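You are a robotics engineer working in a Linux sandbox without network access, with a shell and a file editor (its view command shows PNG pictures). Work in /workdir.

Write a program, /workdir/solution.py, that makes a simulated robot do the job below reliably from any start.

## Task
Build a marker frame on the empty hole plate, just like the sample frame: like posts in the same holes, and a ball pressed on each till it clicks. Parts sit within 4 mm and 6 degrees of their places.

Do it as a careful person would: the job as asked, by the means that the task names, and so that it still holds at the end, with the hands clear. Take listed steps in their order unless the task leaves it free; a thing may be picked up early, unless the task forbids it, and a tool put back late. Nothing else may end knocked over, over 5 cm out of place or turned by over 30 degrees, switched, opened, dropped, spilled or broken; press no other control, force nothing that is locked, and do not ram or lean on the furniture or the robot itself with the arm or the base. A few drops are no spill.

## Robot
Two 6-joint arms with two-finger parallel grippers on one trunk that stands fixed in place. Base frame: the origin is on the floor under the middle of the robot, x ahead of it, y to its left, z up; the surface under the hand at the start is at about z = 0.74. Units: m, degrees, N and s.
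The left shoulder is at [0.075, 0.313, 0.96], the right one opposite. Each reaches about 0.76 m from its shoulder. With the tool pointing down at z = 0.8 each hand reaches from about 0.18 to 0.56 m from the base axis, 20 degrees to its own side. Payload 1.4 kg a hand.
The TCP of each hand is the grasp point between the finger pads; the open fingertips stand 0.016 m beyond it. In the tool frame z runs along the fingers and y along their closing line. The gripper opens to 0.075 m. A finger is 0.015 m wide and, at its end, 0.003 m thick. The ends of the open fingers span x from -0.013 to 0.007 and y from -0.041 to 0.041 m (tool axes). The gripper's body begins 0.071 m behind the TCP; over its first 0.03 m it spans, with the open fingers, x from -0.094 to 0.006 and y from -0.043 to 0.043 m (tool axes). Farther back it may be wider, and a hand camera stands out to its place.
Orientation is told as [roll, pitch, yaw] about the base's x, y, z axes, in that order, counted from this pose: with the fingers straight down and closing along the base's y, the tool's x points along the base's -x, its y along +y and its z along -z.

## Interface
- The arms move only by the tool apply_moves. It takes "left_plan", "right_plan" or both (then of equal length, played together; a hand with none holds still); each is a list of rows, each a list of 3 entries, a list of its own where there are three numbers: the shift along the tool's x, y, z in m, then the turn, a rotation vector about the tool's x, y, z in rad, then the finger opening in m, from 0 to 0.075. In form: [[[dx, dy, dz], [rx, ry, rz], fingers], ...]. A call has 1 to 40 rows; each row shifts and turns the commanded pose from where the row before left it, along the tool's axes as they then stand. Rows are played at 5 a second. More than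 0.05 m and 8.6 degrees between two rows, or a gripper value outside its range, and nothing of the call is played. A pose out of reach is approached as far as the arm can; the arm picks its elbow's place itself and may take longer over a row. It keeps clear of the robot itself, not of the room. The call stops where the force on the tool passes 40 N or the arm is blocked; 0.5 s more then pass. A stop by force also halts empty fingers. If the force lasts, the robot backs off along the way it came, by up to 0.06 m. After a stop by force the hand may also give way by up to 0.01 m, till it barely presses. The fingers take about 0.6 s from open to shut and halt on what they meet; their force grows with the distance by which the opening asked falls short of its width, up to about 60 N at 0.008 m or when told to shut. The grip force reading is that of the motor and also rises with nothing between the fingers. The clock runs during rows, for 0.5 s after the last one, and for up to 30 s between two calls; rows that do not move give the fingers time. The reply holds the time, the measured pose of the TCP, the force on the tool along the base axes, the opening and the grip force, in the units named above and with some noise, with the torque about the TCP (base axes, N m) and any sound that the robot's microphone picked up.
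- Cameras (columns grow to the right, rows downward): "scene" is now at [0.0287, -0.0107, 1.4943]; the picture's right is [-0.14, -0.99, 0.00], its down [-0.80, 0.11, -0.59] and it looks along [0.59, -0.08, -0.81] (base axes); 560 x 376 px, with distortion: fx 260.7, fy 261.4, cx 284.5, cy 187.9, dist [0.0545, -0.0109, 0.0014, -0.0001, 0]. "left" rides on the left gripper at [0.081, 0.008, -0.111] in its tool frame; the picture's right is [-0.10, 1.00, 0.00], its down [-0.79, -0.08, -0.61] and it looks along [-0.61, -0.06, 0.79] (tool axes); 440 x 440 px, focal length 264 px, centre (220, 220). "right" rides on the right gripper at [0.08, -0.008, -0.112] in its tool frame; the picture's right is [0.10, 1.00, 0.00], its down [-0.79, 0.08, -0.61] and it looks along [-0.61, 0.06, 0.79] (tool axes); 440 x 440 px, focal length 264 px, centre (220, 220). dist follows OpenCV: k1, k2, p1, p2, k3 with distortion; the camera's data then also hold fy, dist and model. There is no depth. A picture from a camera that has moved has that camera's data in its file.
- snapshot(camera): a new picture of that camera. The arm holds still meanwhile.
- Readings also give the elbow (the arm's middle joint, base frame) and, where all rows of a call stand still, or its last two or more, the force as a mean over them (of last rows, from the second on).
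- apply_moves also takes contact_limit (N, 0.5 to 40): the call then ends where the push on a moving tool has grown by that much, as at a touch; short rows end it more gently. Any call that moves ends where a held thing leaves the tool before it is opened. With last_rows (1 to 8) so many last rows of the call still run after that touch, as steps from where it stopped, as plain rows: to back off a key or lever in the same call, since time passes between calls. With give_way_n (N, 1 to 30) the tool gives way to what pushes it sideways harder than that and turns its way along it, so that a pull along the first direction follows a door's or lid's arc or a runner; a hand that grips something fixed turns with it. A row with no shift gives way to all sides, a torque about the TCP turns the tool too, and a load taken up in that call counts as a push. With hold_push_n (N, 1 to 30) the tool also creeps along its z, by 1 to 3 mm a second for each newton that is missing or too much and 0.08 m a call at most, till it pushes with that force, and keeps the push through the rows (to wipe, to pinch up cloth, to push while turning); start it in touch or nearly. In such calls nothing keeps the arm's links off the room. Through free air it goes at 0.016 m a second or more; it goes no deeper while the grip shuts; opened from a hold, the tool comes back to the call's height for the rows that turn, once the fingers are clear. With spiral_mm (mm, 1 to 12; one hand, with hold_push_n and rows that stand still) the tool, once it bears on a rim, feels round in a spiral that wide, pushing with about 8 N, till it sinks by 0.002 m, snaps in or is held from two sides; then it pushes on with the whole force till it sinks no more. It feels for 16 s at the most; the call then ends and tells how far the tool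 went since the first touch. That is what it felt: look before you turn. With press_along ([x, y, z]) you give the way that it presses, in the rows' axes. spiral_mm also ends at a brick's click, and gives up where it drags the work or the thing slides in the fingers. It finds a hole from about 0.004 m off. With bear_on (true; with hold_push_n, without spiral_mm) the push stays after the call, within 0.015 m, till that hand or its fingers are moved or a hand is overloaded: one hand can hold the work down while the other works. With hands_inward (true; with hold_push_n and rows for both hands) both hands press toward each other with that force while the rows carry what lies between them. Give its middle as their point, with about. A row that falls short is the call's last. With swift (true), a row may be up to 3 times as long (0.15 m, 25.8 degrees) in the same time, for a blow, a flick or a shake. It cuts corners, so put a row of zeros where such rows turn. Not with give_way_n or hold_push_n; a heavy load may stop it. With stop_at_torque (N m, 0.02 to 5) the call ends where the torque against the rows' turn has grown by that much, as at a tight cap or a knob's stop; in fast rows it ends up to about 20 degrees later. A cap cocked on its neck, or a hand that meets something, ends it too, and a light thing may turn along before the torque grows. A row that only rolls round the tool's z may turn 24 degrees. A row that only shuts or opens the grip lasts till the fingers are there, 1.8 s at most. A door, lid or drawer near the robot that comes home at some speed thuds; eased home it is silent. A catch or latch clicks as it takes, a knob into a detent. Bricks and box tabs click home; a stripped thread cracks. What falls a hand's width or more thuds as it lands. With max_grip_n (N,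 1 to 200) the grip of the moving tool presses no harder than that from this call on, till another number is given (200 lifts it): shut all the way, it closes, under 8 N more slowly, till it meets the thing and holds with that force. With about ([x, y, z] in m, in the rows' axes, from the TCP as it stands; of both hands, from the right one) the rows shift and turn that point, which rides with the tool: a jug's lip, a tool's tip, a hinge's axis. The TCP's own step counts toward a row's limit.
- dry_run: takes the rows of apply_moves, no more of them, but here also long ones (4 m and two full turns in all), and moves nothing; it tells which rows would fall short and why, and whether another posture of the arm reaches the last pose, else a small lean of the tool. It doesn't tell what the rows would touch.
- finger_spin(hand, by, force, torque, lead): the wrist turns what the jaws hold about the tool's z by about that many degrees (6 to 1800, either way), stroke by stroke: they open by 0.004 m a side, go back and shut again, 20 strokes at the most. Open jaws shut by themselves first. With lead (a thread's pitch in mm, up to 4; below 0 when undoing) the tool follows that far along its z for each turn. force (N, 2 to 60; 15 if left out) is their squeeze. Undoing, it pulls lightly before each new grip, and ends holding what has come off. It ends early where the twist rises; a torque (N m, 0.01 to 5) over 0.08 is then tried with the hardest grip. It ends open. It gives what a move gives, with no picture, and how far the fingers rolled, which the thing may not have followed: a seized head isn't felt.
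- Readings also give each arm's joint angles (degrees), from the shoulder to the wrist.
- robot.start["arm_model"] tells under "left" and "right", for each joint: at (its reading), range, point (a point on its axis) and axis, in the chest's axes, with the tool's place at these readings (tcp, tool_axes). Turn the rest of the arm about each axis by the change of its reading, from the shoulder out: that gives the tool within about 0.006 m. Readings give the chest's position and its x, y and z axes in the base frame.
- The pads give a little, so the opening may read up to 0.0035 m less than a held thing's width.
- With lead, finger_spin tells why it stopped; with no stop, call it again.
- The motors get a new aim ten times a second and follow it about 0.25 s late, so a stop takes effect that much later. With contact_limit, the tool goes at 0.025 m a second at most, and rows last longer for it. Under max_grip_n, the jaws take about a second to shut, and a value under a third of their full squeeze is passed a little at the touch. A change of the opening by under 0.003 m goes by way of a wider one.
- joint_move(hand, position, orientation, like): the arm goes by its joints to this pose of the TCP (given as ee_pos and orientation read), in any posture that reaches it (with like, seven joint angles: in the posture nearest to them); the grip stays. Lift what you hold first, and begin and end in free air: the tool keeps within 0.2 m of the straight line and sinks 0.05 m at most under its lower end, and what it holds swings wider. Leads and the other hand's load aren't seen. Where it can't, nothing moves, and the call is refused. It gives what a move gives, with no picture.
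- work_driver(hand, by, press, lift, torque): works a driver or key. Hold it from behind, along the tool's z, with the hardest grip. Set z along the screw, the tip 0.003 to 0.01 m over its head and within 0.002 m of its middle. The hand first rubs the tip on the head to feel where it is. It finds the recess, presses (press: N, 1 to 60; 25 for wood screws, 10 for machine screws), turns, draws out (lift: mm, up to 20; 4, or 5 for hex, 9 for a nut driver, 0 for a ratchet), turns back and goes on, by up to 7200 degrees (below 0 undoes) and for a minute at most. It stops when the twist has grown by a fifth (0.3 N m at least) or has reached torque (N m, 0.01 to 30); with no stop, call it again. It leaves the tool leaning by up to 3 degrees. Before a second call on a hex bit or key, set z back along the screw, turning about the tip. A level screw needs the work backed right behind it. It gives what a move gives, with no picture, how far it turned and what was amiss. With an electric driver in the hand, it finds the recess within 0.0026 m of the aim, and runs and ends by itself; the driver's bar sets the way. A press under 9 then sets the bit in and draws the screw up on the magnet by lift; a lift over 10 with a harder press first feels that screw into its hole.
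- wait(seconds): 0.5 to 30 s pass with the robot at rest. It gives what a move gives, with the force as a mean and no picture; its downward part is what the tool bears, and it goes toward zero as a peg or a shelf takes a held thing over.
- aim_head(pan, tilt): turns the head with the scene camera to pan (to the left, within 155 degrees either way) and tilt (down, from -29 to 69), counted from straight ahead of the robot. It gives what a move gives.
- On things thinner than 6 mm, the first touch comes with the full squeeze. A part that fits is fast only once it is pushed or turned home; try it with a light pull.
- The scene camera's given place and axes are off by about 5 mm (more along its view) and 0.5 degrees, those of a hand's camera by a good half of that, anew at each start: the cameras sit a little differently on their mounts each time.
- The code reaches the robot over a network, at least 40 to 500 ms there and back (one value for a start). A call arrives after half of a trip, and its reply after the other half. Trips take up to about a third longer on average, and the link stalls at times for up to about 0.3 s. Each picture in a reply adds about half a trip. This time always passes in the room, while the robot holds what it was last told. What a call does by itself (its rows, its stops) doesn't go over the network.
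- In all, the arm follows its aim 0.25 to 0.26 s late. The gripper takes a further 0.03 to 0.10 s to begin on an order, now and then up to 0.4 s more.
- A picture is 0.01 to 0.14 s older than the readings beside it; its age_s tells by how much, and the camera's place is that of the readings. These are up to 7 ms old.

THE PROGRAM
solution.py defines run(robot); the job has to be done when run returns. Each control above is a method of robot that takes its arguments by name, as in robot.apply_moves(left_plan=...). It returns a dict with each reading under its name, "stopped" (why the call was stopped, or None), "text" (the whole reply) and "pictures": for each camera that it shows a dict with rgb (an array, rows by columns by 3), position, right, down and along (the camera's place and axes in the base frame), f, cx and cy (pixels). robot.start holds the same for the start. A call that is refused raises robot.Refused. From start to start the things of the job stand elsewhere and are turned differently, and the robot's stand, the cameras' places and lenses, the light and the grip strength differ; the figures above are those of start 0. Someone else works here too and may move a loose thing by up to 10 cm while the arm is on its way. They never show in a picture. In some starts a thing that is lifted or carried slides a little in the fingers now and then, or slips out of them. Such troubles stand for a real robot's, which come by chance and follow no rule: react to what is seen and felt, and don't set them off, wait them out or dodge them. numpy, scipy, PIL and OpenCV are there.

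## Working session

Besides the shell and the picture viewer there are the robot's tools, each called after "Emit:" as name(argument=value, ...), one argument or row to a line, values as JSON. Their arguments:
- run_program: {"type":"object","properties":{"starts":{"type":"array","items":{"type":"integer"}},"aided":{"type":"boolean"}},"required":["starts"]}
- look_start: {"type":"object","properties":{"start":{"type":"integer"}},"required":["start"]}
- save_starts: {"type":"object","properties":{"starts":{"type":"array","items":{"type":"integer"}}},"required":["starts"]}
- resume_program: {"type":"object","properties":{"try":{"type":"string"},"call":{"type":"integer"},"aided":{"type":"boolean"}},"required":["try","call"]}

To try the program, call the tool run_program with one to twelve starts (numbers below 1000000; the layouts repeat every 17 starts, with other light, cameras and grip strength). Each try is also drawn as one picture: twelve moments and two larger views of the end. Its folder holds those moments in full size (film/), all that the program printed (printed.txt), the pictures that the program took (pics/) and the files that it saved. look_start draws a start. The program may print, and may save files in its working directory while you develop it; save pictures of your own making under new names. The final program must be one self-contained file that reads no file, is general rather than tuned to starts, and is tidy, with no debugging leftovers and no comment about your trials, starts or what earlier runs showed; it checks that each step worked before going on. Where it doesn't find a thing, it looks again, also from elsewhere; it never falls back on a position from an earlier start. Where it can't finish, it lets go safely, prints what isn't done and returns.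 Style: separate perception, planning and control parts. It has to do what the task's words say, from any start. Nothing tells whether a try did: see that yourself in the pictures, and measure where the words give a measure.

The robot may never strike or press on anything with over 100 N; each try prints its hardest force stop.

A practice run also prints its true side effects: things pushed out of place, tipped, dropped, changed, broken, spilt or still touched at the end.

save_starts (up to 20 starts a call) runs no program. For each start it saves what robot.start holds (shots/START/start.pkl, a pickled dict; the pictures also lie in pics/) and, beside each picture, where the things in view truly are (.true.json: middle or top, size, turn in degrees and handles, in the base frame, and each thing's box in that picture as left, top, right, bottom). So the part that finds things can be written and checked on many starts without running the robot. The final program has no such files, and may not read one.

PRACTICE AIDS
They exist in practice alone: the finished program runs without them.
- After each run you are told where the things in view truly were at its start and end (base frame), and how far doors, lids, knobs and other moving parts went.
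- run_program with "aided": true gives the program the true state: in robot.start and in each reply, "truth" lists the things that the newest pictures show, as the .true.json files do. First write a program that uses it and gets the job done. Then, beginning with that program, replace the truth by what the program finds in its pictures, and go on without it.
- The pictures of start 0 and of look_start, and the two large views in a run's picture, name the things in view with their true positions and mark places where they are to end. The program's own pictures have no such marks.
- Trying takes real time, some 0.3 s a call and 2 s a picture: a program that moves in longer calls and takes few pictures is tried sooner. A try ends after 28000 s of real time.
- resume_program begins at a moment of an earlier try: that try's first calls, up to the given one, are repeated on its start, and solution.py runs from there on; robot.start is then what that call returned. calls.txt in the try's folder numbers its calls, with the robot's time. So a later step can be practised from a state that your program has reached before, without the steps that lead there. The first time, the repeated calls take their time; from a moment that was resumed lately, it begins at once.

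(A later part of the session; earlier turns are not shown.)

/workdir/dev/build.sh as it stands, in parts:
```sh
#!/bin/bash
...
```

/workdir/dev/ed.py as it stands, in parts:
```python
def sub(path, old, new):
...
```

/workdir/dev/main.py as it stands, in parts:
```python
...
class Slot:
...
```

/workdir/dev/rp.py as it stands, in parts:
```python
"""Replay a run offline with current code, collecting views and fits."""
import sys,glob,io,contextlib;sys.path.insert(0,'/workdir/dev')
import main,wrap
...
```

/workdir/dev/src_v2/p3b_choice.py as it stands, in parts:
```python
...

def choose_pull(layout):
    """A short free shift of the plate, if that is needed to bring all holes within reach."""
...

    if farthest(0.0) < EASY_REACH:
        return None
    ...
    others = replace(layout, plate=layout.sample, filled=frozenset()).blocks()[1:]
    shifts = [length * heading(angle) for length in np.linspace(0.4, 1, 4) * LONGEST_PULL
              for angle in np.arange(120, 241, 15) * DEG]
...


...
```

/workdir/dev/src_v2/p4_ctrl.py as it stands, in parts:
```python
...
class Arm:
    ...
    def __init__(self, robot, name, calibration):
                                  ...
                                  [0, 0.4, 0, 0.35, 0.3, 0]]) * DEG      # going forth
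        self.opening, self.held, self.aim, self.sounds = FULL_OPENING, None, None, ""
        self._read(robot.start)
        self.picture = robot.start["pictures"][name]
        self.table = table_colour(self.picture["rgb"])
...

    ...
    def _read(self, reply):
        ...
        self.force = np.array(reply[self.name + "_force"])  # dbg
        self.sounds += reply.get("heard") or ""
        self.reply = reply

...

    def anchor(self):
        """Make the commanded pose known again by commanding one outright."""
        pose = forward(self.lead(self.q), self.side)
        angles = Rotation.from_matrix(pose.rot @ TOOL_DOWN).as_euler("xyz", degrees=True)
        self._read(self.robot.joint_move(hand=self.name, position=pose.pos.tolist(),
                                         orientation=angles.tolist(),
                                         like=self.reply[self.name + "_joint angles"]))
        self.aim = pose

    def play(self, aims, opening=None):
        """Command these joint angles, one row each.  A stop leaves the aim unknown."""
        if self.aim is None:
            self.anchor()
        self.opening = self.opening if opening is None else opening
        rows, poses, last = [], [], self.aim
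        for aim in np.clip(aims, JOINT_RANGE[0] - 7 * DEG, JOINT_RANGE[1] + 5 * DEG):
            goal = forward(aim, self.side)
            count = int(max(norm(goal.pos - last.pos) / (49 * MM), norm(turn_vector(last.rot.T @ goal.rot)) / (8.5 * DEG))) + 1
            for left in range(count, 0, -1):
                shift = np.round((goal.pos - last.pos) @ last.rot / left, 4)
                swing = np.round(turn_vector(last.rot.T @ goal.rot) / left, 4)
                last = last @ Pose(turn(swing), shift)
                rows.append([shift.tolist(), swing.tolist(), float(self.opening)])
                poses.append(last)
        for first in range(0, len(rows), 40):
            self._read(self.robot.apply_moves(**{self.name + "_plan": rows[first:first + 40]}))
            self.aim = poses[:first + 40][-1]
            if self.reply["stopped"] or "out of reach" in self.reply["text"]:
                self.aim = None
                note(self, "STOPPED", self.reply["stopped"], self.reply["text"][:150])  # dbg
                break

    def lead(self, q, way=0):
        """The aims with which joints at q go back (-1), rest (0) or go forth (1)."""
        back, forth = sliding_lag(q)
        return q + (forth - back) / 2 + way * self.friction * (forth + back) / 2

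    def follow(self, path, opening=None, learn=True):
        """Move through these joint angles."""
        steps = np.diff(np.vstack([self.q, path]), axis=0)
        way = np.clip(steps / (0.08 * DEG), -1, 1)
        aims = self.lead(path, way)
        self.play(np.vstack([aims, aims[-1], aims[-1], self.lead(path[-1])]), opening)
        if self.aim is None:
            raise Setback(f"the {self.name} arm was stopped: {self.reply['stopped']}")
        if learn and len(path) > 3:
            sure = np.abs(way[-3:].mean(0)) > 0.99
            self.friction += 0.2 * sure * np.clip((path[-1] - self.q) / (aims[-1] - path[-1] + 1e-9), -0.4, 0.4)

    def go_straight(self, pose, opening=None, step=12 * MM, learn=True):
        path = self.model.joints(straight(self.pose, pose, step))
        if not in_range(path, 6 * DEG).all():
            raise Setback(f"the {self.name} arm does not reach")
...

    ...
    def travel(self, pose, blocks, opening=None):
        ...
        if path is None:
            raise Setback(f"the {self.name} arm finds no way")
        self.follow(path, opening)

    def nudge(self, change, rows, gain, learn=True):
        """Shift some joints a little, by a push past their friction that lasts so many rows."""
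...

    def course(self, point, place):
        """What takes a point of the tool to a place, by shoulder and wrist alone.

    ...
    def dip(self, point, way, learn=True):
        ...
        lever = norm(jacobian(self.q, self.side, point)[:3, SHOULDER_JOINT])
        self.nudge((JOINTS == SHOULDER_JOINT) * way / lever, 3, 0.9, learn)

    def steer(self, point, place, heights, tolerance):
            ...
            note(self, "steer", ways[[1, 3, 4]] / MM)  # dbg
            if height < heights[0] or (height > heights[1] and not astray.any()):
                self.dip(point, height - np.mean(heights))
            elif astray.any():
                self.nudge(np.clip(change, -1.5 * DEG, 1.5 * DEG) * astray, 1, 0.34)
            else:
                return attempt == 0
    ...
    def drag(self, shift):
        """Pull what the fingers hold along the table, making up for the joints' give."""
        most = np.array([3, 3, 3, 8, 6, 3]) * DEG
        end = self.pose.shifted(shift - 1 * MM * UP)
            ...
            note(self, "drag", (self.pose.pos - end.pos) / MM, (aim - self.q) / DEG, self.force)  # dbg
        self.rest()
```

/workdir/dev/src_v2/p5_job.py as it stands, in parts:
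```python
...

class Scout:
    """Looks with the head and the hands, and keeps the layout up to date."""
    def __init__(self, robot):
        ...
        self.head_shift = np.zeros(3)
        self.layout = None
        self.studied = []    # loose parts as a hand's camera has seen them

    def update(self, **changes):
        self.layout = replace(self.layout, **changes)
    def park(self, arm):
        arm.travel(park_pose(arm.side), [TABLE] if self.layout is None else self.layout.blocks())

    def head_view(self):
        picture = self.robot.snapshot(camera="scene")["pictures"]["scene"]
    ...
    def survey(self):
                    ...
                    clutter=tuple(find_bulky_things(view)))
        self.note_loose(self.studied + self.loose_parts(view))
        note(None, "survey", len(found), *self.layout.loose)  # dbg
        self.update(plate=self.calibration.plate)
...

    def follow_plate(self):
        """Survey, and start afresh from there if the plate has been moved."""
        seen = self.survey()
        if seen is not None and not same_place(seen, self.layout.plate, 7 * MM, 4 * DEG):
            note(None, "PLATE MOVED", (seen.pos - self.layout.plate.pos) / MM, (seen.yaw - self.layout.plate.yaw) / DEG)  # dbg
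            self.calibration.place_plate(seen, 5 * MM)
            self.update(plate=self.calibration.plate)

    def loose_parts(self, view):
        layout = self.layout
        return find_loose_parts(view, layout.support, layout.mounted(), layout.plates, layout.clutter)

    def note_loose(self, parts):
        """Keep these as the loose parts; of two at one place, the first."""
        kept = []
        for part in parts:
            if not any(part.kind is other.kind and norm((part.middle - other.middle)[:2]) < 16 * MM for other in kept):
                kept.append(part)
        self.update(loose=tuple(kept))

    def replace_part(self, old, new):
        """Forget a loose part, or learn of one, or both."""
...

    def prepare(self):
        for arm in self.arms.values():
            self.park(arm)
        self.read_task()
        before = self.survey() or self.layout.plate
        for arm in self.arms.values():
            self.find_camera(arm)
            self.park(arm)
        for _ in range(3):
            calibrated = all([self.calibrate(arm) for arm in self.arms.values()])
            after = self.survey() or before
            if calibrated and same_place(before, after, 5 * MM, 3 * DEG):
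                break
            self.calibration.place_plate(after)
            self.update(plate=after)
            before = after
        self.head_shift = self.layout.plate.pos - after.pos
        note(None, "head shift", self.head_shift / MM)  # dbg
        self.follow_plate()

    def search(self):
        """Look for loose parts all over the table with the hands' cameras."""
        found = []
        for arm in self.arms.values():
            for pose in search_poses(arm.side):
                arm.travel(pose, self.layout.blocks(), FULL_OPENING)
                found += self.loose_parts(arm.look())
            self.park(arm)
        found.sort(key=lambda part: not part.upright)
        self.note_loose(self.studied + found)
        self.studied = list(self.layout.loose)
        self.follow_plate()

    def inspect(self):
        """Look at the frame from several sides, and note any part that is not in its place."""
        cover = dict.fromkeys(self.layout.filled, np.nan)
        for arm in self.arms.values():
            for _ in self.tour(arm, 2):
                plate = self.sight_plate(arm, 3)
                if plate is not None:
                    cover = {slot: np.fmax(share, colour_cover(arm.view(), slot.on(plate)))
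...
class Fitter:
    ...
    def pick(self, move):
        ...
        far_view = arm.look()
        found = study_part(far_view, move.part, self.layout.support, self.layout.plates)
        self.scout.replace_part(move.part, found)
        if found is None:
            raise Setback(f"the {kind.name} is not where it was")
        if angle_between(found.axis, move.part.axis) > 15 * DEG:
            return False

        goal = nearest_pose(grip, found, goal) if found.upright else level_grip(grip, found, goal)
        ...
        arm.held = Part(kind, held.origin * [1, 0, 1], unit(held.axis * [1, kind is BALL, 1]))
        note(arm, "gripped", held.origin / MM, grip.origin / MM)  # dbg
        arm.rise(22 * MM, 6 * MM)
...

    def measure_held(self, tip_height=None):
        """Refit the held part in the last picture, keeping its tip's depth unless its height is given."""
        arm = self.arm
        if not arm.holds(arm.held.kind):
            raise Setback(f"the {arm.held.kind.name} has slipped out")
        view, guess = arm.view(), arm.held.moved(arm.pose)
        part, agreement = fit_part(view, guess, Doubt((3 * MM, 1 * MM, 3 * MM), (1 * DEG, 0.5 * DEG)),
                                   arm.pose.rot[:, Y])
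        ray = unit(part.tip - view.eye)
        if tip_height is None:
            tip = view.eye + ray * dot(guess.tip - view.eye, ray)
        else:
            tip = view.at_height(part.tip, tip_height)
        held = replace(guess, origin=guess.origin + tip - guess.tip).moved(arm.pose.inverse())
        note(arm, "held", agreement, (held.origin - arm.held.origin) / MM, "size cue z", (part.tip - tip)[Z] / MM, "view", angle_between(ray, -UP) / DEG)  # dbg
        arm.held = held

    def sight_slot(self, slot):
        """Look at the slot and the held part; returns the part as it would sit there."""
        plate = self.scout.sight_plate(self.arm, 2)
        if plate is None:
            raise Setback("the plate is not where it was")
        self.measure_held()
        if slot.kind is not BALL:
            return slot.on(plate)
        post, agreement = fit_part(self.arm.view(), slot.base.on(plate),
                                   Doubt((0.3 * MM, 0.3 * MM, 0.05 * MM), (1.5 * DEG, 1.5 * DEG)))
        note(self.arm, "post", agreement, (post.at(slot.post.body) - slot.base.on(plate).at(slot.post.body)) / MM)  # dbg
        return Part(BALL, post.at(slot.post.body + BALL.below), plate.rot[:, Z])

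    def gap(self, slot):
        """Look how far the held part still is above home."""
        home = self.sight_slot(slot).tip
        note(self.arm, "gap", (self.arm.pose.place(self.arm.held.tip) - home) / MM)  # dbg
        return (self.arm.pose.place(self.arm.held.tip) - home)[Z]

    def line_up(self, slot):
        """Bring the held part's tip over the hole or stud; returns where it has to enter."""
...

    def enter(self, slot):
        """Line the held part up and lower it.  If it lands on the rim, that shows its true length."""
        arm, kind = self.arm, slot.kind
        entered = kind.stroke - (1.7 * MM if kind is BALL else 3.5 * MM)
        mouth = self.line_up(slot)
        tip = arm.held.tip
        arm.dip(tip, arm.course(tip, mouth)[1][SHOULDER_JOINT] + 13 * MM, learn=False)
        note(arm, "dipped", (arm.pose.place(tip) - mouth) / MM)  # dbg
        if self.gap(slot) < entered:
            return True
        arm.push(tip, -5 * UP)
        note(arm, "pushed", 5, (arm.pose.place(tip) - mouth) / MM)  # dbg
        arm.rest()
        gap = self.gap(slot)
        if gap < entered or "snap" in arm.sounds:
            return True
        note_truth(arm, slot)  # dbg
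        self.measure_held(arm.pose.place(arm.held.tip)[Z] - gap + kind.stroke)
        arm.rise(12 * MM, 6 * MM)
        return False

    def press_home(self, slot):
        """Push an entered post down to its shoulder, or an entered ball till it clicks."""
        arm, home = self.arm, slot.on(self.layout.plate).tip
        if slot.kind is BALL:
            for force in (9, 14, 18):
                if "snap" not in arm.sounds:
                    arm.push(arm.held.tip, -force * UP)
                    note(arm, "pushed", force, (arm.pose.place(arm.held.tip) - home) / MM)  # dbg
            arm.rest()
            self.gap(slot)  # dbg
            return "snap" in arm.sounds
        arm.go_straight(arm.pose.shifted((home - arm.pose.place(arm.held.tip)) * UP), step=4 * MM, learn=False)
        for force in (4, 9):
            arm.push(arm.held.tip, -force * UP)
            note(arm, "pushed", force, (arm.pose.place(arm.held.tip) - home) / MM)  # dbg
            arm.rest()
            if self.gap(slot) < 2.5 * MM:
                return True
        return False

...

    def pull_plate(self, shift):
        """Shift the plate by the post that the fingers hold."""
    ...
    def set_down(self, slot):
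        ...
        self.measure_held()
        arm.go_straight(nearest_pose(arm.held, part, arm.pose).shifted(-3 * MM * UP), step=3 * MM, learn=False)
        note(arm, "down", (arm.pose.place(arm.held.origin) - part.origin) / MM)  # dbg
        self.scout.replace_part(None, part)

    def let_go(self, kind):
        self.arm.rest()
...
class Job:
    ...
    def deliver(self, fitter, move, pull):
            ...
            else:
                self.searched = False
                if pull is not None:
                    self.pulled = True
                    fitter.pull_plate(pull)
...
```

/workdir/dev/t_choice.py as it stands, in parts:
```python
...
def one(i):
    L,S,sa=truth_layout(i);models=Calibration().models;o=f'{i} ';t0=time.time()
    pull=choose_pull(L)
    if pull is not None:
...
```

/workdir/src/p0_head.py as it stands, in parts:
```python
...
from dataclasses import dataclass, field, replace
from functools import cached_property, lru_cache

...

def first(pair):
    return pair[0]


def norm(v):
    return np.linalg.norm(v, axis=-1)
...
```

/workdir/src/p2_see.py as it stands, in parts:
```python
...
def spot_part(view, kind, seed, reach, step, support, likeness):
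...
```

```bash
cd /workdir; cat > /tmp/e2.py <<'E'
import sys;sys.path.insert(0,'/workdir/dev')
from ed import *
sub('p0_head.py','''def first(pair):
    return pair[0]


''','''def score_of(scored):
    return scored[0]


''')
s=open('src/p2_see.py').read().replace('key=first','key=score_of');open('src/p2_see.py','w').write(s)
P='p4_ctrl.py'
sub(P,"""        self.opening, self.held, self.aim, self.sounds = FULL_OPENING, None, None, ""
        self._read(robot.start)
""","""        self.opening, self.held, self.sounds = FULL_OPENING, None, ""
        self._read(robot.start)
        self.aim, self.aim_known = forward(self.q, self.side), False
""")
between(P,"    def anchor(self):","    def lead(",'''    def anchor(self):
        """Make the commanded pose known again by commanding one outright."""
        pose = forward(self.lead(self.q), self.side)
        angles = Rotation.from_matrix(pose.rot @ TOOL_DOWN).as_euler("xyz", degrees=True)
        try:
            self._read(self.robot.joint_move(hand=self.name, position=pose.pos.tolist(),
                                             orientation=angles.tolist(),
                                             like=self.reply[self.name + "_joint angles"]))
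        except self.robot.Refused as refusal:
            print(f"the {self.name} arm goes on from its last aim: {refusal}")
        else:
            self.aim, self.aim_known = pose, True

    def play(self, aims, opening=None):
        """Command these joint angles, one row each.  Returns whether all were played."""
        if not self.aim_known:
            self.anchor()
        self.opening = self.opening if opening is None else opening
        rows, poses, last = [], [], self.aim
        for aim in np.clip(aims, JOINT_RANGE[0] - 7 * DEG, JOINT_RANGE[1] + 5 * DEG):
            goal = forward(aim, self.side)
            size = max(norm(goal.pos - last.pos) / (49 * MM), norm(turn_vector(last.rot.T @ goal.rot)) / (8.5 * DEG))
            for left in range(int(size) + 1, 0, -1):
                shift = np.round((goal.pos - last.pos) @ last.rot / left, 4)
                swing = np.round(turn_vector(last.rot.T @ goal.rot) / left, 4)
                last = last @ Pose(turn(swing), shift)
                rows.append([shift.tolist(), swing.tolist(), float(self.opening)])
                poses.append(last)
        for first in range(0, len(rows), 40):
            self._read(self.robot.apply_moves(**{self.name + "_plan": rows[first:first + 40]}))
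            self.aim = poses[:first + 40][-1]
            if self.reply["stopped"] or "out of reach" in self.reply["text"]:
                self.aim, self.aim_known = forward(self.q, self.side), False
                note(self, "STOPPED", self.reply["stopped"], self.reply["text"][:200].replace("\\n", " "))  # dbg
                return False
        return True

''')
between(P,"    def follow(","    def go_straight(",'''    def follow(self, path, opening=None, learn=True):
        """Move through these joint angles."""
        steps = np.diff(np.vstack([self.q, path]), axis=0)
        way = np.clip(steps / (0.08 * DEG), -1, 1)
        aims = self.lead(path, way)
        if not self.play(np.vstack([aims, aims[-1], aims[-1], self.lead(path[-1])]), opening):
            raise Setback(f"the {self.name} arm was stopped: {self.reply['stopped'] or 'out of reach'}")
        if learn and np.any(np.abs(path[-1] - self.q) > np.array([1, 1, 1.5, 2, 2, 2]) * DEG):
            note(self, "OFF", (path[-1] - self.q) / DEG)  # dbg
            self.aim_known = False
        elif learn and len(path) > 3:
            sure = np.abs(way[-3:].mean(0)) > 0.99
            self.friction += 0.2 * sure * np.clip((path[-1] - self.q) / (aims[-1] - path[-1] + 1e-9), -0.4, 0.4)

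''')
sub(P,"""            raise Setback(f"the {self.name} arm finds no way")
        self.follow(path, opening)
""","""            raise Setback(f"the {self.name} arm finds no way")
        self.follow(path, opening)
""")
between(P,"    def nudge(","    def course(",'''    def nudge(self, change, pulse, rows, learn=True):
        """Shift some joints a little, by a pulse past their friction that lasts so many rows."""
        start, way = self.q, np.sign(change)
        going = (way > 0).astype(int), JOINTS
        push = self.lead(start, way) + way * (self.stiction[going] + pulse)
        self.play([self.lead(start)] + [push] * rows + [self.lead(start + change)])
        if learn and np.any((way == 0) & (np.abs(self.q - start) > np.array([1, 1, 1.5, 3, 3, 3]) * 0.3 * DEG)):
            note(self, "CREEP", (self.q - start) / DEG)  # dbg
            self.aim_known = False
        elif learn:
            short = pulse * way * (1 - (self.q - start) / (change + 1e-9)) * way
            self.stiction[going] += np.clip(0.5 * short, -0.3 * DEG, 0.3 * DEG)

''')
sub(P,"short = pulse * way * (1 - (self.q - start) / (change + 1e-9)) * way","short = pulse * (1 - (self.q - start) / (change + 1e-9))")
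sub(P,"""        self.nudge((JOINTS == SHOULDER_JOINT) * way / lever, 3, 0.9, learn)
""","""        change = (JOINTS == SHOULDER_JOINT) * way / lever
        self.nudge(change, np.abs(change) / 0.9, 3, learn)
""")
sub(P,"""            if height < heights[0] or (height > heights[1] and not astray.any()):
                self.dip(point, height - np.mean(heights))
            elif astray.any():
                self.nudge(np.clip(change, -1.5 * DEG, 1.5 * DEG) * astray, 1, 0.34)
""","""            if not heights[0] < height < heights[1] + 8 * MM * astray.any():
                self.dip(point, height - np.mean(heights))
            elif astray.any():
                change = np.clip(change, -2 * DEG, 2 * DEG) * astray
                self.nudge(change, 2.3 * DEG * np.abs(change / DEG) ** 0.75, 1)
""")
sub(P,"most = np.array([3, 3, 3, 8, 6, 3]) * DEG","most = np.array([5, 3, 3, 14, 10, 5]) * DEG")
sub(P,"""        self.rest()
""","""        self.rest()
""") if 0 else None

P='p5_job.py'
sub(P,"""        self.studied = []    # loose parts as a hand's camera has seen them
""","""        self.studied = []    # loose parts as a hand's camera has seen them
        self.ghosts = []     # what the head takes for parts, though a hand's camera saw none
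""")
sub(P,"""        self.note_loose(self.studied + self.loose_parts(view))
""","""        self.note_loose(self.studied + [part for part in self.loose_parts(view)
                                        if not any(same_part(part, ghost, 6 * MM) for ghost in self.ghosts)])
""")
sub(P,'''class Scout:''','''def same_part(first, second, shift):
    return first.kind is second.kind and norm((first.middle - second.middle)[:2]) < shift


class Scout:''')
sub(P,"""        arm.travel(park_pose(arm.side), [TABLE] if self.layout is None else self.layout.blocks())
""","""        arm.travel(park_pose(arm.side), [TABLE] if self.layout is None else self.layout.blocks())
        arm.anchor()
""")
between(P,"    def note_loose(","    def replace_part(",'''    def note_loose(self, parts):
        """Keep these as the loose parts; of two at one place, the first."""
        kept = []
        for part in parts:
            if not any(same_part(part, other, 16 * MM) for other in kept):
                kept.append(part)
        self.update(loose=tuple(kept))

''')
between(P,"    def prepare(self):","# =====",'''    def prepare(self):
        """Read the task, then calibrate the arms on a plate that stays in its place meanwhile."""
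        for arm in self.arms.values():
            self.park(arm)
        self.read_task()
        before = self.survey() or self.layout.plate
        for arm in self.arms.values():
            self.find_camera(arm)
            self.park(arm)
        waiting = list(self.arms.values())
        for _ in range(3):
            waiting = [arm for arm in waiting if not self.calibrate(arm)]
            after = self.survey() or before
            if same_place(before, after, 5 * MM, 3 * DEG):
                self.head_shift += self.layout.plate.pos - after.pos
                after = self.layout.plate
                if not waiting:
                    break
            else:
                waiting = waiting or list(self.arms.values())
                self.calibration.place_plate(after)
                self.update(plate=after)
            before = after
        note(None, "head shift", self.head_shift / MM)  # dbg
        self.follow_plate()

    def search(self):
        """Look for loose parts all over the table with the hands' cameras."""
        note(None, "SEARCH")  # dbg
        found = []
        for arm in self.arms.values():
            for pose in search_poses(arm.side):
                arm.travel(pose, self.layout.blocks(), FULL_OPENING)
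                found += self.loose_parts(arm.look())
            self.park(arm)
        found.sort(key=lambda part: not part.upright)
        self.note_loose(self.studied + found)
        self.studied, self.ghosts = list(self.layout.loose), []
        self.follow_plate()

    def inspect(self):
        """Look at the frame from several sides, and note which parts are in their places.

        A ball that is there but has not clicked counts as a loose one.
        """
        covers_seen = []
        for arm in self.arms.values():
            for _ in self.tour(arm, 2):
                plate = self.sight_plate(arm, 3)
                if plate is not None:
                    covers_seen.append([colour_cover(arm.view(), slot.on(plate)) for slot in self.layout.slots])
        for slot, shares in zip(self.layout.slots, np.transpose(covers_seen)):
            shares, part = shares[~np.isnan(shares)], slot.on(self.layout.plate)
            note(None, "inspect", str(slot), shares)  # dbg
            if len(shares) and shares.max() < 0.3:
                self.update(filled=self.layout.filled - {slot})
            elif len(shares) and np.median(shares) > 0.55 and slot not in self.layout.filled:
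                if slot.kind is BALL:
                    self.replace_part(None, replace(part, origin=part.at(4 * MM)))
                else:
                    self.fill(slot)

    def fill(self, slot):
        self.update(filled=self.layout.filled | {slot})
        for part in self.layout.loose:
            if same_part(part, slot.on(self.layout.plate), 10 * MM):
                self.replace_part(part, None)


''')
sub(P,'''        found = study_part(far_view, move.part, self.layout.support, self.layout.plates)
        self.scout.replace_part(move.part, found)
        if found is None:
            raise Setback(f"the {kind.name} is not where it was")
        if angle_between(found.axis, move.part.axis) > 15 * DEG:
            return False
''','''        found = study_part(far_view, move.part, self.layout.support, self.layout.mounted(), self.layout.plates)
        self.scout.replace_part(move.part, found)
        if found is None:
            self.scout.ghosts.append(move.part)
            raise Setback(f"the {kind.name} is not where it was")
        if angle_between(found.axis, move.part.axis) > 15 * DEG or norm(found.middle - move.part.middle) > 12 * MM:
            return False
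''')
between(P,"    def measure_held(","    def line_up(",'''    def measure_held(self, tip_height=None):
        """Refit the held part in the last picture, keeping its tip's depth unless its height is given."""
        arm = self.arm
        view, guess = arm.view(), arm.held.moved(arm.pose)
        part = refit_held(view, guess) if arm.holds(guess.kind) else None
        if part is None:
            raise Setback(f"the {guess.kind.name} has slipped")
        ray = unit(part.tip - view.eye)
        if tip_height is None:
            tip = view.eye + ray * dot(guess.tip - view.eye, ray)
        else:
            tip = view.at_height(part.tip, tip_height)
        held = replace(guess, origin=guess.origin + tip - guess.tip).moved(arm.pose.inverse())
        note(arm, "held", (held.origin - arm.held.origin) / MM, "size cue z", (part.tip - tip)[Z] / MM, "view", angle_between(ray, -UP) / DEG)  # dbg
        arm.held = held

    def sight_slot(self, slot):
        """Look at the slot and the held part; returns the part as it would sit there."""
        plate = self.scout.sight_plate(self.arm, 2)
        self.measure_held()
        if slot.kind is BALL:
            post = find_post(self.arm.view(), slot.base.on(plate or self.layout.plate), (0.3 if plate else 2) * MM)
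            if post is None:
                raise Setback(f"the {slot.base} does not show")
            return Part(BALL, post.at(slot.post.body + BALL.below))
        if plate is None:
            raise Setback("the plate is not where it was")
        return slot.on(plate)

    def offset(self, slot):
        """Look where the held part is, counted from its home."""
        home = self.sight_slot(slot).tip
        note(self.arm, "gap", (self.arm.pose.place(self.arm.held.tip) - home) / MM)  # dbg
        return self.arm.pose.place(self.arm.held.tip) - home

''')
between(P,"    def enter(","    def pull_plate(",'''    def enter(self, slot):
        """Line the held part up and lower it.  If it lands on the rim, that shows its true length."""
        arm, kind = self.arm, slot.kind
        entered = kind.stroke - (1.7 * MM if kind is BALL else 3.5 * MM)
        mouth = self.line_up(slot)
        tip = arm.held.tip
        arm.dip(tip, arm.course(tip, mouth)[1][SHOULDER_JOINT] + 13 * MM, learn=False)
        note(arm, "dipped", (arm.pose.place(tip) - mouth) / MM)  # dbg
        offset = self.offset(slot)
        if offset[Z] >= entered:
            arm.push(tip, -5 * UP)
            note(arm, "pushed", 5, (arm.pose.place(tip) - mouth) / MM)  # dbg
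            arm.rest()
            offset = self.offset(slot)
        if "snap" in arm.sounds:
            return True
        if offset[Z] < entered:
            if norm(offset[:2]) > 5 * MM or (kind is BALL and offset[Z] < -1.5 * MM):
                raise Setback(f"the {slot} has gone past its place")
            return True
        note_truth(arm, slot)  # dbg
        self.measure_held(arm.pose.place(arm.held.tip)[Z] - offset[Z] + kind.stroke)
        arm.rise(12 * MM, 6 * MM)
        return False

    def click_home(self, slot):
        """Push a ball that is on its stud, harder and harder, till it clicks."""
        arm = self.arm
        start = arm.pose.place(arm.held.tip)
        for force in (9, 14, 18, 22):
            if "snap" in arm.sounds or norm(arm.pose.place(arm.held.tip) - start) > (8 + 0.5 * force) * MM:
                break
            arm.push(arm.held.tip, -force * UP)
            note(arm, "pushed", force, (arm.pose.place(arm.held.tip) - start) / MM)  # dbg
        arm.rest()
        return "snap" in arm.sounds

    def press_home(self, slot):
        """Push an entered post down to its shoulder."""
        arm, home = self.arm, slot.on(self.layout.plate).tip
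        arm.go_straight(arm.pose.shifted((home - arm.pose.place(arm.held.tip)) * UP), step=4 * MM, learn=False)
        for force in (4, 9):
            arm.push(arm.held.tip, -force * UP)
            note(arm, "pushed", force, (arm.pose.place(arm.held.tip) - home) / MM)  # dbg
            arm.rest()
            if self.offset(slot)[Z] < 2.5 * MM:
                return True
        return False

    def mount(self, slot):
        """Put the held part in its slot, and keep hold of it."""
        arm = self.arm
        stance = mount_stance(arm.model, arm.held, slot, self.layout)
        if stance.cost >= IMPOSSIBLE:
            raise Setback(f"the {slot} is out of reach with this grip")
        goal = tool_poses(arm.held, slot.on(self.layout.plate), stance.spin)
        arm.travel(goal.shifted((slot.kind.stroke + 24 * MM) * UP), self.layout.blocks())
        arm.sounds = ""
        finish = self.click_home if slot.kind is BALL else self.press_home
        for _ in range(5):
            if self.enter(slot):
                if finish(slot):
                    note_truth(arm, slot)  # dbg
                    return
                arm.rise(slot.kind.stroke + 8 * MM, 6 * MM)
        raise Setback(f"the {slot} does not go on")

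''')
sub(P,'''        arm.go_straight(nearest_pose(arm.held, part, arm.pose).shifted(-3 * MM * UP), step=3 * MM, learn=False)
        note(arm, "down", (arm.pose.place(arm.held.origin) - part.origin) / MM)  # dbg
''','''        for depth in np.arange(4, 20, 5) * MM:
            goal = nearest_pose(arm.held, part, arm.pose).shifted(-depth * UP)
            arm.go_straight(goal, step=3 * MM, learn=False)
            note(arm, "down", (arm.pose.place(arm.held.origin) - part.origin) / MM)  # dbg
            if (arm.pose.pos - goal.pos)[Z] > 2 * MM:
                break
''')
between(P,"    def let_go(",None,'''    def let_go(self):
        arm = self.arm
        arm.rest()
        arm.rest(max(arm.opening, arm.width + 20 * MM) if arm.opening == 0 else None)
        arm.held = None
        arm.rise(45 * MM)

    def back_off(self):
        """Get clear after a setback, keeping the part if the fingers still have it."""
        arm = self.arm
        if arm.held is not None and arm.holds(arm.held.kind):
            arm.rest()
            arm.rise(40 * MM)
        else:
            self.let_go()
        self.scout.park(arm)


# =============================================================================
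# The job: the whole frame
# =============================================================================

MOST_MOVES = 45
DOUBTFUL_COST = 45


class Job:
    def __init__(self, robot):
        self.scout = Scout(robot)
        self.failures = (Setback, robot.Refused)
        self.troubles = []
        self.searched = False
        self.pulled = 0.0

    def next_move(self):
        """Posts go first, then balls.  Where no part is found, the hands' cameras search."""
        for stage in (POSTS, [BALL]):
            while True:
                layout = self.scout.layout
                slots = [slot for slot in layout.missing
                         if slot.kind in stage and (slot.kind is not BALL or slot.base in layout.filled)]
                if not slots:
                    break
                pull = choose_pull(layout, LONGEST_PULL - self.pulled) if stage is POSTS else None
                handles = [slot for slot in slots if pull is not None and pulls_straight(layout, slot, pull)]
                move = choose_move(self.scout.calibration.models, layout, handles or slots, self.troubles)
                if move is not None and (move.cost < DOUBTFUL_COST or self.searched):
                    return move, pull if handles else None
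                if self.searched:
                    break
                self.searched = True
                self.scout.search()
        return None, None

    def deliver(self, fitter, move, pull):
        """Mount the held part, once more if the plate turns out to have been moved."""
        scout, arm = self.scout, fitter.arm
        while True:
            try:
                fitter.mount(move.slot)
                break
            except self.failures as setback:
                print(setback)
                fitter.back_off()
                if arm.held is None or not scout.follow_plate():
                    self.troubles.append(Trouble(move.slot.on(scout.layout.plate).origin, arm.side, move.grip))
                    self.doubtful = True
                    return
        scout.fill(move.slot)
        self.searched = False
        if pull is not None:
            self.pulled += norm(pull)
            fitter.pull_plate(pull)
        fitter.let_go()

    def carry_out(self, move, pull):
        fitter = Fitter(self.scout.arms[move.side], self.scout)
        try:
            if fitter.pick(move) and move.direct:
                self.deliver(fitter, move, pull)
        except self.failures as setback:
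            print(setback)
            self.troubles.append(Trouble(move.part.origin, move.side, move.grip))
            fitter.back_off()
        if fitter.arm.held is not None:
            fitter.set_down(move.slot)
            fitter.let_go()
        self.scout.park(fitter.arm)

    def free_hands(self):
        """Put down whatever is held, and take both hands away from the table."""
        for arm in self.scout.arms.values():
            fitter = Fitter(arm, self.scout)
            for step in (fitter.back_off, fitter.put_away, fitter.back_off):
                try:
                    step()
                except self.failures as setback:
                    print(setback)

    def step(self):
        """Do what is next; returns whether there was anything to do."""
        scout = self.scout
        if not scout.prepared:
            scout.prepare()
        scout.follow_plate()
        move, pull = (None, None) if self.doubtful else self.next_move()
        if move is not None:
            note(None, "MOVE", move.side, move.part, str(move.slot), tilt_of(move.grip) / DEG, move.cost, move.direct, pull)  # dbg
            self.carry_out(move, pull)
            return True
        filled, doubtful, self.doubtful = scout.layout.filled, self.doubtful, False
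        scout.inspect()
        return doubtful or scout.layout.filled != filled

    def work(self):
        for _ in range(MOST_MOVES):
            try:
                if not self.step():
                    return
            except self.failures as setback:
                print(setback)
                self.free_hands()


def run(robot):
    job = Job(robot)
    job.work()
    layout = job.scout.layout
    if layout is None:
        print("Not done: the whole frame.")
    elif layout.missing:
        print("Not done: " + ", ".join(map(str, layout.missing)) + ".")
    else:
        print("The frame is complete.")
''')
sub(P,"        self.searched = False\n        self.pulled = 0.0\n","        self.searched = False    # the hands have searched the table since the last part went on\n        self.doubtful = False    # a failed step may have changed the frame\n        self.pulled = 0.0\n")
sub(P,"""        note(None, "head shift", self.head_shift / MM)  # dbg
        self.follow_plate()
""","""        note(None, "head shift", self.head_shift / MM)  # dbg
        self.prepared = True
""")
sub(P,"        self.layout = None\n","        self.layout, self.prepared = None, False\n")
between(P,"    def follow_plate(","    def loose_parts(",'''    def follow_plate(self):
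        """Survey, and start afresh from there if the plate has been moved.  Returns whether it has."""
        seen = self.survey()
        if seen is None or same_place(seen, self.layout.plate, 7 * MM, 4 * DEG):
            return False
        note(None, "PLATE MOVED", (seen.pos - self.layout.plate.pos) / MM, (seen.yaw - self.layout.plate.yaw) / DEG)  # dbg
        self.calibration.place_plate(seen, 5 * MM)
        self.update(plate=self.calibration.plate)
        return True

''')
sub(P,"""    def let_go(self):
        arm = self.arm
        arm.rest()
        arm.rest(max(arm.opening, arm.width + 20 * MM) if arm.opening == 0 else None)
""",'''    def put_away(self):
        """Set down what is held, if anything is, and let go of it in any case."""
        if self.arm.held is not None:
            try:
                self.set_down(next(slot for slot in self.layout.slots if slot.kind is self.arm.held.kind))
            finally:
                self.let_go()

    def let_go(self):
        arm = self.arm
        arm.rest()
        arm.rest(arm.opening or min(arm.width + 22 * MM, FULL_OPENING))
''')
P='p3b_choice.py'
sub(P,"def choose_pull(layout):","def choose_pull(layout, longest):")
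sub(P,"    if farthest(0.0) < EASY_REACH:","    if farthest(0.0) < EASY_REACH or longest < 10 * MM:")
sub(P,"np.linspace(0.4, 1, 4) * LONGEST_PULL","np.linspace(0.4, 1, 4) * longest")
E
python /tmp/e2.py && bash dev/build.sh && python -c "import sys;sys.path.insert(0,'dev');import main"; sed -n '/def pull_plate/,/def put_away/p' src/p5_job.py
```

```text
    def pull_plate(self, shift):
        """Shift the plate by the post that the fingers hold."""
        self.arm.drag(shift)
        self.scout.calibration.place_plate(self.layout.plate.shifted(shift), 5 * MM, 5 * DEG)
        self.scout.update(plate=self.scout.calibration.plate)
        self.arm.push(self.arm.held.tip, -4 * UP)

    def set_down(self, slot):
        """Put the held part on a free spot of the table, from which it can go to its slot."""
        arm = self.arm
        part, spin = choose_spot(self.scout.calibration.models, arm.side, arm.held, self.layout, slot)
        if part is None:
            raise Setback(f"there is no spot for the {arm.held.kind.name}")
        note(arm, "SET DOWN", part)  # dbg
        arm.travel(tool_poses(arm.held, part, spin).shifted(20 * MM * UP), self.layout.blocks())
        arm.look()
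        self.measure_held()
        for depth in np.arange(4, 20, 5) * MM:
            goal = nearest_pose(arm.held, part, arm.pose).shifted(-depth * UP)
            arm.go_straight(goal, step=3 * MM, learn=False)
            note(arm, "down", (arm.pose.place(arm.held.origin) - part.origin) / MM)  # dbg
            if (arm.pose.pos - goal.pos)[Z] > 2 * MM:
                break
        self.scout.replace_part(None, part)

    def put_away(self):
```

```bash
cd /workdir; cat runs/018_*/notes.txt | grep -E "\]. post " | awk '{print $3}' | sort -n | head -20 | tr '\n' ' '; echo; cat runs/018_*/notes.txt | grep -E "\]. held " | awk '{print $3}' | sort -n | head -30 | tr '\n' ' '; echo; cat runs/018_*/notes.txt | grep -E "\]. at " | awk '{print $3}' | sort -n | head -30 | tr '\n' ' '; cat runs/018_*/notes.txt | grep inspect | cut -c1-420
```

```text
0.00 0.00 0.00 0.00 0.00 0.00 0.00 0.00 0.00 0.28 0.29 0.33 0.37 0.37 0.38 0.40 0.41 0.41 0.44 0.44 
0.46 0.48 0.50 0.52 0.53 0.54 0.54 0.54 0.55 0.56 0.56 0.57 0.58 0.58 0.59 0.59 0.59 0.59 0.60 0.61 0.61 0.61 0.62 0.62 0.62 0.62 0.62 0.62 0.62 0.62 
0.00 0.00 0.00 0.00 0.00 0.16 0.19 0.26 0.31 0.32 0.32 0.32 0.32 0.32 0.36 0.37 0.38 0.42 0.42 0.44 0.51 0.55 0.63 0.65 0.65 0.66 0.67 0.67 0.67 0.69 [1009] inspect [('ball at D1', 1.0), ('short post at D1', 1.0), ('medium post at B2', 0.92), ('long post at A3', 1.0), ('medium post at D3', 1.0), ('ball at D3', 1.0), ('ball at A1', 1.0), ('ball at B2', 1.0), ('ball at C3', 1.0), ('long post at C3', 1.0), ('short post at A1', 0.94), ('ball at A3', 1.0)] 
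[518] inspect [('ball at C3', 1.0), ('ball at B2', 1.0), ('ball at D3', 1.0), ('long post at C3', 1.0), ('long post at A3', 1.0), ('medium post at D3', 1.0), ('ball at A1', 1.0), ('short post at D1', 0.99), ('ball at D1', 1.0), ('ball at A3', 1.0), ('medium post at B2', 1.0), ('short post at A1', 1.0)] 
[423] inspect [('ball at A1', 1.0), ('ball at C3', 1.0), ('ball at D1', 1.0), ('ball at A3', 1.0), ('short post at D1', 1.0), ('long post at C3', 1.0), ('short post at A1', 0.98), ('ball at D3', 1.0), ('ball at B2', 1.0), ('long post at A3', 1.0), ('medium post at B2', 1.0), ('medium post at D3', 0.99)] 
```

```bash
cd /workdir; grep -E "\]. post 0.00" runs/018_*/notes.txt | cut -c1-70; grep -hE "\]. post " runs/018_start14/notes.txt runs/018_start2/notes.txt | awk '{printf "%s ",$0; if(NR%4==0)print ""}' | sed 's/post //g' | head -30
```

```text
runs/018_start1/notes.txt:[439]r post 0.00 [0. 0. 0.] 
runs/018_start1/notes.txt:[469]r post 0.00 [0. 0. 0.] 
runs/018_start1/notes.txt:[495]r post 0.00 [0. 0. 0.] 
runs/018_start1/notes.txt:[537]r post 0.00 [0. 0. 0.] 
runs/018_start1/notes.txt:[558]r post 0.00 [0. 0. 0.] 
runs/018_start1/notes.txt:[576]r post 0.00 [0. 0. 0.] 
runs/018_start1/notes.txt:[613]r post 0.00 [0. 0. 0.] 
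runs/018_start1/notes.txt:[916]r post 0.00 [0. 0. 0.] 
runs/018_start1/notes.txt:[918]r post 0.00 [0. 0. 0.] 
[299]r 1.00 [-0.15  0.11 -0.  ]  [301]r 1.00 [-0.07  0.18 -0.  ]  [304]r 1.00 [ 0.01  0.13 -0.  ]  [306]r 1.00 [ 0.02  0.18 -0.  ]  
[311]r 1.00 [-0.02  0.13 -0.  ]  [316]r 1.00 [-0.09  0.14 -0.  ]  [318]r 0.89 [ 1.74  0.2  -0.03]  [321]r 0.83 [-0.15 -0.19 -0.  ]  
[336]r 1.00 [ 0.36  0.06 -0.  ]  [338]r 0.81 [-0.11  0.04  0.  ]  [343]r 1.00 [ 0.24 -0.02  0.  ]  [345]r 0.74 [-0.32 -0.02 -0.  ]  
[349]r 0.68 [-0.39 -0.18 -0.  ]  [367]r 0.97 [0.21 0.03 0.  ]  [369]r 0.97 [0.2 0.  0. ]  [372]r 0.97 [ 0.36  0.1  -0.  ]  
[374]r 0.71 [ 2.49  0.85 -0.01]  [378]r 0.74 [-0.17 -0.32 -0.  ]  [393]r 0.97 [ 0.25 -0.05  0.  ]  [395]r 1.00 [0.25 0.01 0.  ]  
[397]r 1.00 [ 1.59  0.43 -0.03]  [400]r 1.00 [ 1.05 -0.02 -0.01]  [402]r 1.00 [ 0.17 -0.01  0.  ]  [404]r 1.00 [ 0.16 -0.03  0.  ]  
[407]r 1.00 [ 0.06 -0.1   0.  ]  [409]r 1.00 [ 0.11 -0.03  0.  ]  [411]r 0.89 [ 1.59  0.58 -0.02]  [414]r 0.49 [ 0.18 -0.01  0.01]  
[460]r 0.97 [0.31 0.38 0.  ]  [462]r 0.97 [0.36 0.37 0.  ]  [465]r 0.92 [0.24 0.22 0.  ]  [467]r 0.92 [ 0.59  1.79 -0.02]  
[470]r 0.82 [-1.61  0.79 -0.02]  [490]l 0.92 [-0.02 -0.12  0.01]  [492]l 0.95 [ 0.06 -0.1   0.01]  [495]l 0.95 [ 0.09 -0.15  0.01]  
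[497]l 0.90 [ 0.11 -0.13  0.01]  [503]l 0.79 [-1.18  0.61 -0.01]  [241]r 1.00 [-0.08  0.14 -0.01]  [243]r 1.00 [-0.21 -0.06 -0.01]  
[245]r 1.00 [-0.11  0.11 -0.01]  [247]r 0.89 [ 0.6   0.73 -0.02]  [250]r 0.77 [-0.21 -0.21 -0.01]  [272]r 0.84 [-0.18 -0.27 -0.  ]  
[274]r 0.87 [-0.47 -0.5  -0.01]  [276]r 0.94 [-0.43 -0.46 -0.01]  [278]r 0.87 [-0.12 -0.67 -0.01]  [281]r 0.71 [-0.2  -0.44 -0.01]  
[305]l 0.72 [-0.02 -0.23  0.01]  [307]l 0.79 [-0.43  0.29 -0.  ]  [309]l 0.79 [-0.54  0.07  0.  ]  [312]l 0.64 [-0.76  0.33 -0.01]  
[327]r 0.95 [-0.07 -0.03  0.  ]  [329]r 0.97 [-0.3  -0.13  0.  ]  [333]r 0.95 [-0.18 -0.08  0.  ]  [335]r 0.97 [-0.61 -0.4  -0.  ]  
[337]r 0.74 [-1.44 -0.4  -0.02]  [340]r 0.74 [-0.93 -0.2  -0.01]  [360]l 0.97 [-0.18 -0.1  -0.  ]  [362]l 0.97 [-0.55  0.12 -0.  ]  
[366]l 1.00 [-0.4   0.03 -0.01]  [368]l 1.00 [-0.43  0.04 -0.01]  [370]l 0.94 [-0.75  0.16 -0.01]  [374]l 0.83 [-0.88  0.36 -0.01]  
[398]r 1.00 [ 0.44  0.19 -0.01]  [400]r 0.90 [ 0.18 -0.03 -0.  ]  [403]r 0.97 [ 0.25  0.05 -0.  ]  [405]r 0.68 [ 0.28 -0.95 -0.01]  
[408]r 0.68 [ 0.18 -0.29 -0.  ]  
```

```bash
cd /workdir; cat > /tmp/e3.py <<'E'
import sys;sys.path.insert(0,'/workdir/dev')
from ed import *
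P='p5_job.py'
between(P,"    def deliver(","    def free_hands(",'''    def deliver(self, fitter, move):
        """Mount the held part, a second time if the plate was moved; returns whether it is on."""
        arm = fitter.arm
        for _ in range(2):
            try:
                fitter.mount(move.slot)
                return True
            except self.failures as setback:
                if arm.clicked:
                    return True
                print(setback)
                fitter.back_off()
                if arm.held is None or not self.scout.follow_plate():
                    break
        self.troubles.append(Trouble(move.slot.on(fitter.layout.plate).origin, arm.side, move.grip))
        self.doubtful = True
        return False

    def carry_out(self, move, pull):
        scout = self.scout
        fitter = Fitter(scout.arms[move.side], scout)
        try:
            taken = fitter.pick(move)
        except self.failures:
            self.troubles.append(Trouble(move.part.origin, move.side, move.grip))
            raise
        if taken and move.direct and self.deliver(fitter, move):
            scout.fill(move.slot)
            self.searched = False
            fitter.finish(pull)
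        fitter.put_away()
        scout.park(fitter.arm)

''')
between(P,"    def free_hands(","    def step(",'''    def free_hands(self):
        """Put down whatever is held, and take both hands away from the table."""
        for arm in self.scout.arms.values():
            fitter = Fitter(arm, self.scout)
            for step in (fitter.back_off, fitter.put_away, partial(self.scout.park, arm)):
                try:
                    step()
                except self.failures as setback:
                    print(setback)

''')
sub(P,"""        self.pulled = 0.0
""","""        self.plate_home = None   # where the plate stood before it was first pulled
""")
sub(P,"pull = choose_pull(layout, LONGEST_PULL - self.pulled) if stage is POSTS else None",
"""pulled = 0.0 if self.plate_home is None else norm(layout.plate.pos - self.plate_home)
                pull = choose_pull(layout, LONGEST_PULL - pulled) if stage is POSTS else None""")
sub(P,"""            fitter.finish(pull)
""","""            if pull is not None and self.plate_home is None:
                self.plate_home = scout.layout.plate.pos
            fitter.finish(pull)
""")
between(P,"    def pull_plate(","    def set_down(",'''    def finish(self, pull):
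        """Let go of the mounted part, after shifting the plate by it if a pull is given."""
        arm, scout = self.arm, self.scout
        tip, arm.held = arm.held.tip, None
        if pull is not None:
            arm.drag(pull)
            scout.calibration.place_plate(self.layout.plate.shifted(pull), 5 * MM, 5 * DEG)
            scout.update(plate=scout.calibration.plate)
            arm.push(tip, -4 * UP)
        self.let_go()

''')
sub(P,"    def set_down(self, slot):\n","    def set_down(self):\n")
sub(P,'''from which it can go to its slot."""
        arm = self.arm
''','''from which it can go to a slot."""
        arm = self.arm
        slot = self.slot
''')
sub(P,"""        slot = self.slot
""","")
sub(P,"arm.side, arm.held, self.layout, slot)","arm.side, arm.held, self.layout, arm.errand)")
sub(P,"self.set_down(next(slot for slot in self.layout.slots if slot.kind is self.arm.held.kind))","self.set_down()")
sub(P,"""        note(arm, "gripped",""","""        arm.errand = move.slot
        note(arm, "gripped",""")
between(P,"    def back_off(","# =====",'''    def back_off(self):
        """Get clear after a setback, keeping the part if the fingers still have it."""
        arm = self.arm
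        if arm.held is not None and arm.holds(arm.held.kind):
            arm.rest()
            arm.rise(40 * MM)
        elif norm(arm.pose.pos - park_pose(arm.side).pos) > 30 * MM:
            self.let_go()
        else:
            arm.held = None


''')
sub(P,"""                fitter.back_off()
                if arm.held is None or""","""                fitter.back_off()
                self.scout.park(arm)
                if arm.held is None or""")
sub(P,"""        offset = self.offset(slot)
        if offset[Z] >= entered:
            arm.push(tip, -5 * UP)
            note(arm, "pushed", 5, (arm.pose.place(tip) - mouth) / MM)  # dbg
            arm.rest()
            offset = self.offset(slot)
        if "snap" in arm.sounds:
            return True
""","""        offset = self.offset(slot)
        if offset[Z] >= entered:
            arm.push(tip, -5 * UP)
            note(arm, "pushed", 5, (arm.pose.place(tip) - mouth) / MM)  # dbg
            arm.rest()
            offset = self.offset(slot)
        if arm.clicked:
            return True
""")
sub(P,'if "snap" in arm.sounds or norm','if arm.clicked or norm')
sub(P,'return "snap" in arm.sounds','return arm.clicked')
sub(P,"""        arm.sounds = ""
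""","")
sub(P,"""        arm = self.arm
        stance = mount_stance(""","""        arm = self.arm
        arm.clicked = False
        stance = mount_stance(""")
sub(P,"""                if arm.clicked:
                    return True
                print""","""                if arm.clicked and move.part.kind is BALL:
                    return True
                print""")
P='p4_ctrl.py'
sub(P,"""        self.opening, self.held, self.sounds = FULL_OPENING, None, ""
""","""        self.opening, self.clicked = FULL_OPENING, False
        self.held = self.errand = None    # the part in the fingers (tool frame), and its slot
""")
sub(P,"""        self.sounds += reply.get("heard") or ""
""","""        self.clicked |= "snap" in (reply.get("heard") or "")
""")
sub('p0_head.py',"cached_property, lru_cache","cached_property, lru_cache, partial")
E
python /tmp/e3.py && bash dev/build.sh && sed -i 's/pull=choose_pull(L)/pull=choose_pull(L,LONGEST_PULL);o+=str([len(viewing_postures(m,L.plate,L.blocks(),6)) for m in models.values()])/' dev/t_choice.py && time python dev/t_choice.py
```

```text
0 [6, 6]LmD3/33/1 LsD1/30/2 LsA1/10/0 LlA3/10/0 LlC3/25/1 LmB2/10/0 LbD3/36/3 RbD1/25/1 LbC3/25/1 RbB2/25/1 RbA3/36/3 RbA1/15/1 9s
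1 [6, 6]LsA1/25/1 LsD1/48/6 LmB2/15/0 LmD3/10/1 LlC3/15/1 LlA3/20/0 LbC3/39/3 RbA1/10/0 RbB2/10/0 RbA3/10/0 RbD1/30/2 RbD3/80/30* [b@[ 340. -240.  752.]ax[0.96 0.   0.29] 2s] RbD3/40/16* [b@[400. 100. 760.] 0s] LbD3/10/1 13s
2 [6, 6]LmD3/5/1 LsA1/25/1 LsD1/10/0 LlC3/10/0 LlA3/20/0 LmB2/10/0 RbA1/30/2 RbC3/10/0 LbD1/10/0 RbB2/10/0 RbA3/15/1 LbD3/39/3 10s
3 [6, 6]RsD1/20/1 LsA1/25/1 RlC3/20/0 LlA3/10/0 RmD3/20/0 LmB2/20/0 RbD3/10/0 RbB2/10/0 RbC3/25/1 LbA1/39/3 RbA3/39/3 RbD1/120/30* [b@[380. 240. 752.]ax[0.48 0.83 0.29] 1s] LbD1/30/16* [b@[ 260. -240.  760.] 0s] RbD1/10/0 11s
4 [6, 6]PULL [-36.37 -21.     0.  ] ['medium post at B2'] LmD3/20/0 LmB2/39/3 LlA3/36/2 LlC3/25/1 LsD1/39/3 LsA1/15/20* [s@[340. 200. 755.] 0s] RsA1/48/6 RbA1/51/12 LbD3/20/1 RbB2/45/4 RbC3/42/4 LbD1/39/3 RbA3/30/2 7s
5 [6, 6]LmD3/33/2 LsA1/10/0 LsD1/39/3 LlC3/30/1 LlA3/20/1 LmB2/15/0 RbC3/45/4 LbB2/15/1 RbD3/39/4 RbA1/39/3 RbD1/30/2 RbA3/40/18* [b@[320. 160. 760.] 0s] LbA3/25/1 9s
6 [6, 6]LmD3/42/3 LsA1/10/0 LmB2/25/1 LsD1/25/1 LlC3/39/3 LlA3/30/1 RbC3/42/4 LbA1/10/0 LbA3/45/4 LbB2/25/1 RbD3/36/3 RbD1/15/2 8s
7 [6, 6]LsA1/10/0 LsD1/10/0 LmB2/15/0 LlA3/25/1 LlC3/20/1 LmD3/20/0 RbD3/10/0 RbA1/30/2 RbB2/25/1 RbD1/15/1 RbA3/20/1 STUCK ['ball at C3']11s
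8 [6, 6]LsD1/36/2 LsA1/15/0 RmD3/45/4 RlC3/36/2 LlA3/36/2 LmB2/30/1 RbC3/33/2 RbD1/10/0 LbA1/15/1 RbD3/30/2 RbB2/30/2 LbA3/39/3 9s
9 [6, 6]LsD1/45/5 LmD3/15/0 LsA1/33/2 LlC3/20/1 LlA3/15/0 LmB2/15/0 RbA1/10/0 LbC3/10/0 RbA3/25/1 RbB2/20/1 RbD1/45/5 RbD3/-40/37* [b@[280.  40. 752.]ax[-0.48 -0.83  0.29] 2s] LbD3/30/17* [b@[380. -80. 760.] 0s] LbD3/15/1 13s
10 [6, 6]LmD3/10/0 LsD1/15/0 LmB2/15/0 LlC3/10/0 LlA3/10/0 LsA1/25/1 RbD3/39/3 RbB2/25/1 RbC3/25/1 RbA1/30/2 RbA3/10/1 RbD1/-30/18* [b@[ 300. -120.  760.] 0s] LbD1/10/0 10s
11 [6, 6]LmD3/39/3 LsD1/20/1 LsA1/10/0 LmB2/20/0 LlC3/33/2 LlA3/25/1 RbD3/45/4 LbA1/10/0 LbC3/36/3 RbD1/30/2 LbA3/30/2 RbB2/45/5 9s
12 [6, 6]RlC3/33/2 LsD1/39/3 LlA3/30/1 LmB2/25/1 RsA1/39/3 RmD3/39/3 RbD3/30/2 RbC3/39/3 RbA1/30/2 RbB2/30/2 LbA3/33/2 RbD1/10/3 8s
13 [6, 6]LmD3/15/0 LsD1/25/1 LsA1/10/0 LmB2/10/0 LlA3/10/0 LlC3/10/0 LbC3/30/2 RbB2/42/4 RbA1/10/0 RbA3/10/0 LbD1/15/1 RbD3/15/1 10s
14 [6, 6]RsD1/10/0 LmB2/39/2 LlA3/42/3 RmD3/45/4 RlC3/51/11 LsA1/57/19* [s@[360. 120. 755.] 0s] RsA1/20/1 RbC3/30/2 RbD1/5/1 RbA1/20/1 RbB2/25/1 RbA3/39/3 RbD3/33/3 9s
15 [6, 6]LsD1/30/2 LmD3/15/0 LlA3/5/0 LlC3/10/0 LmB2/10/0 LsA1/15/1 LbD1/30/2 RbB2/33/2 RbA1/10/1 RbA3/20/1 RbC3/39/10 RbD3/-40/37* [b@[300. 120. 752.]ax[-0.   -0.96  0.29] 3s] LbD3/30/16* [b@[380. -80. 760.] 1s] LbD3/15/1 14s
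16 [6, 6]LmD3/42/4 LsA1/10/0 LmB2/25/1 LlA3/30/2 LlC3/36/2 LsD1/36/2 RbD3/30/2 RbD1/10/0 RbC3/39/3 RbA1/30/2 RbB2/30/2 LbA3/42/4 8s
real	1m31.025s
user	2m52.714s
sys	0m0.711s
```

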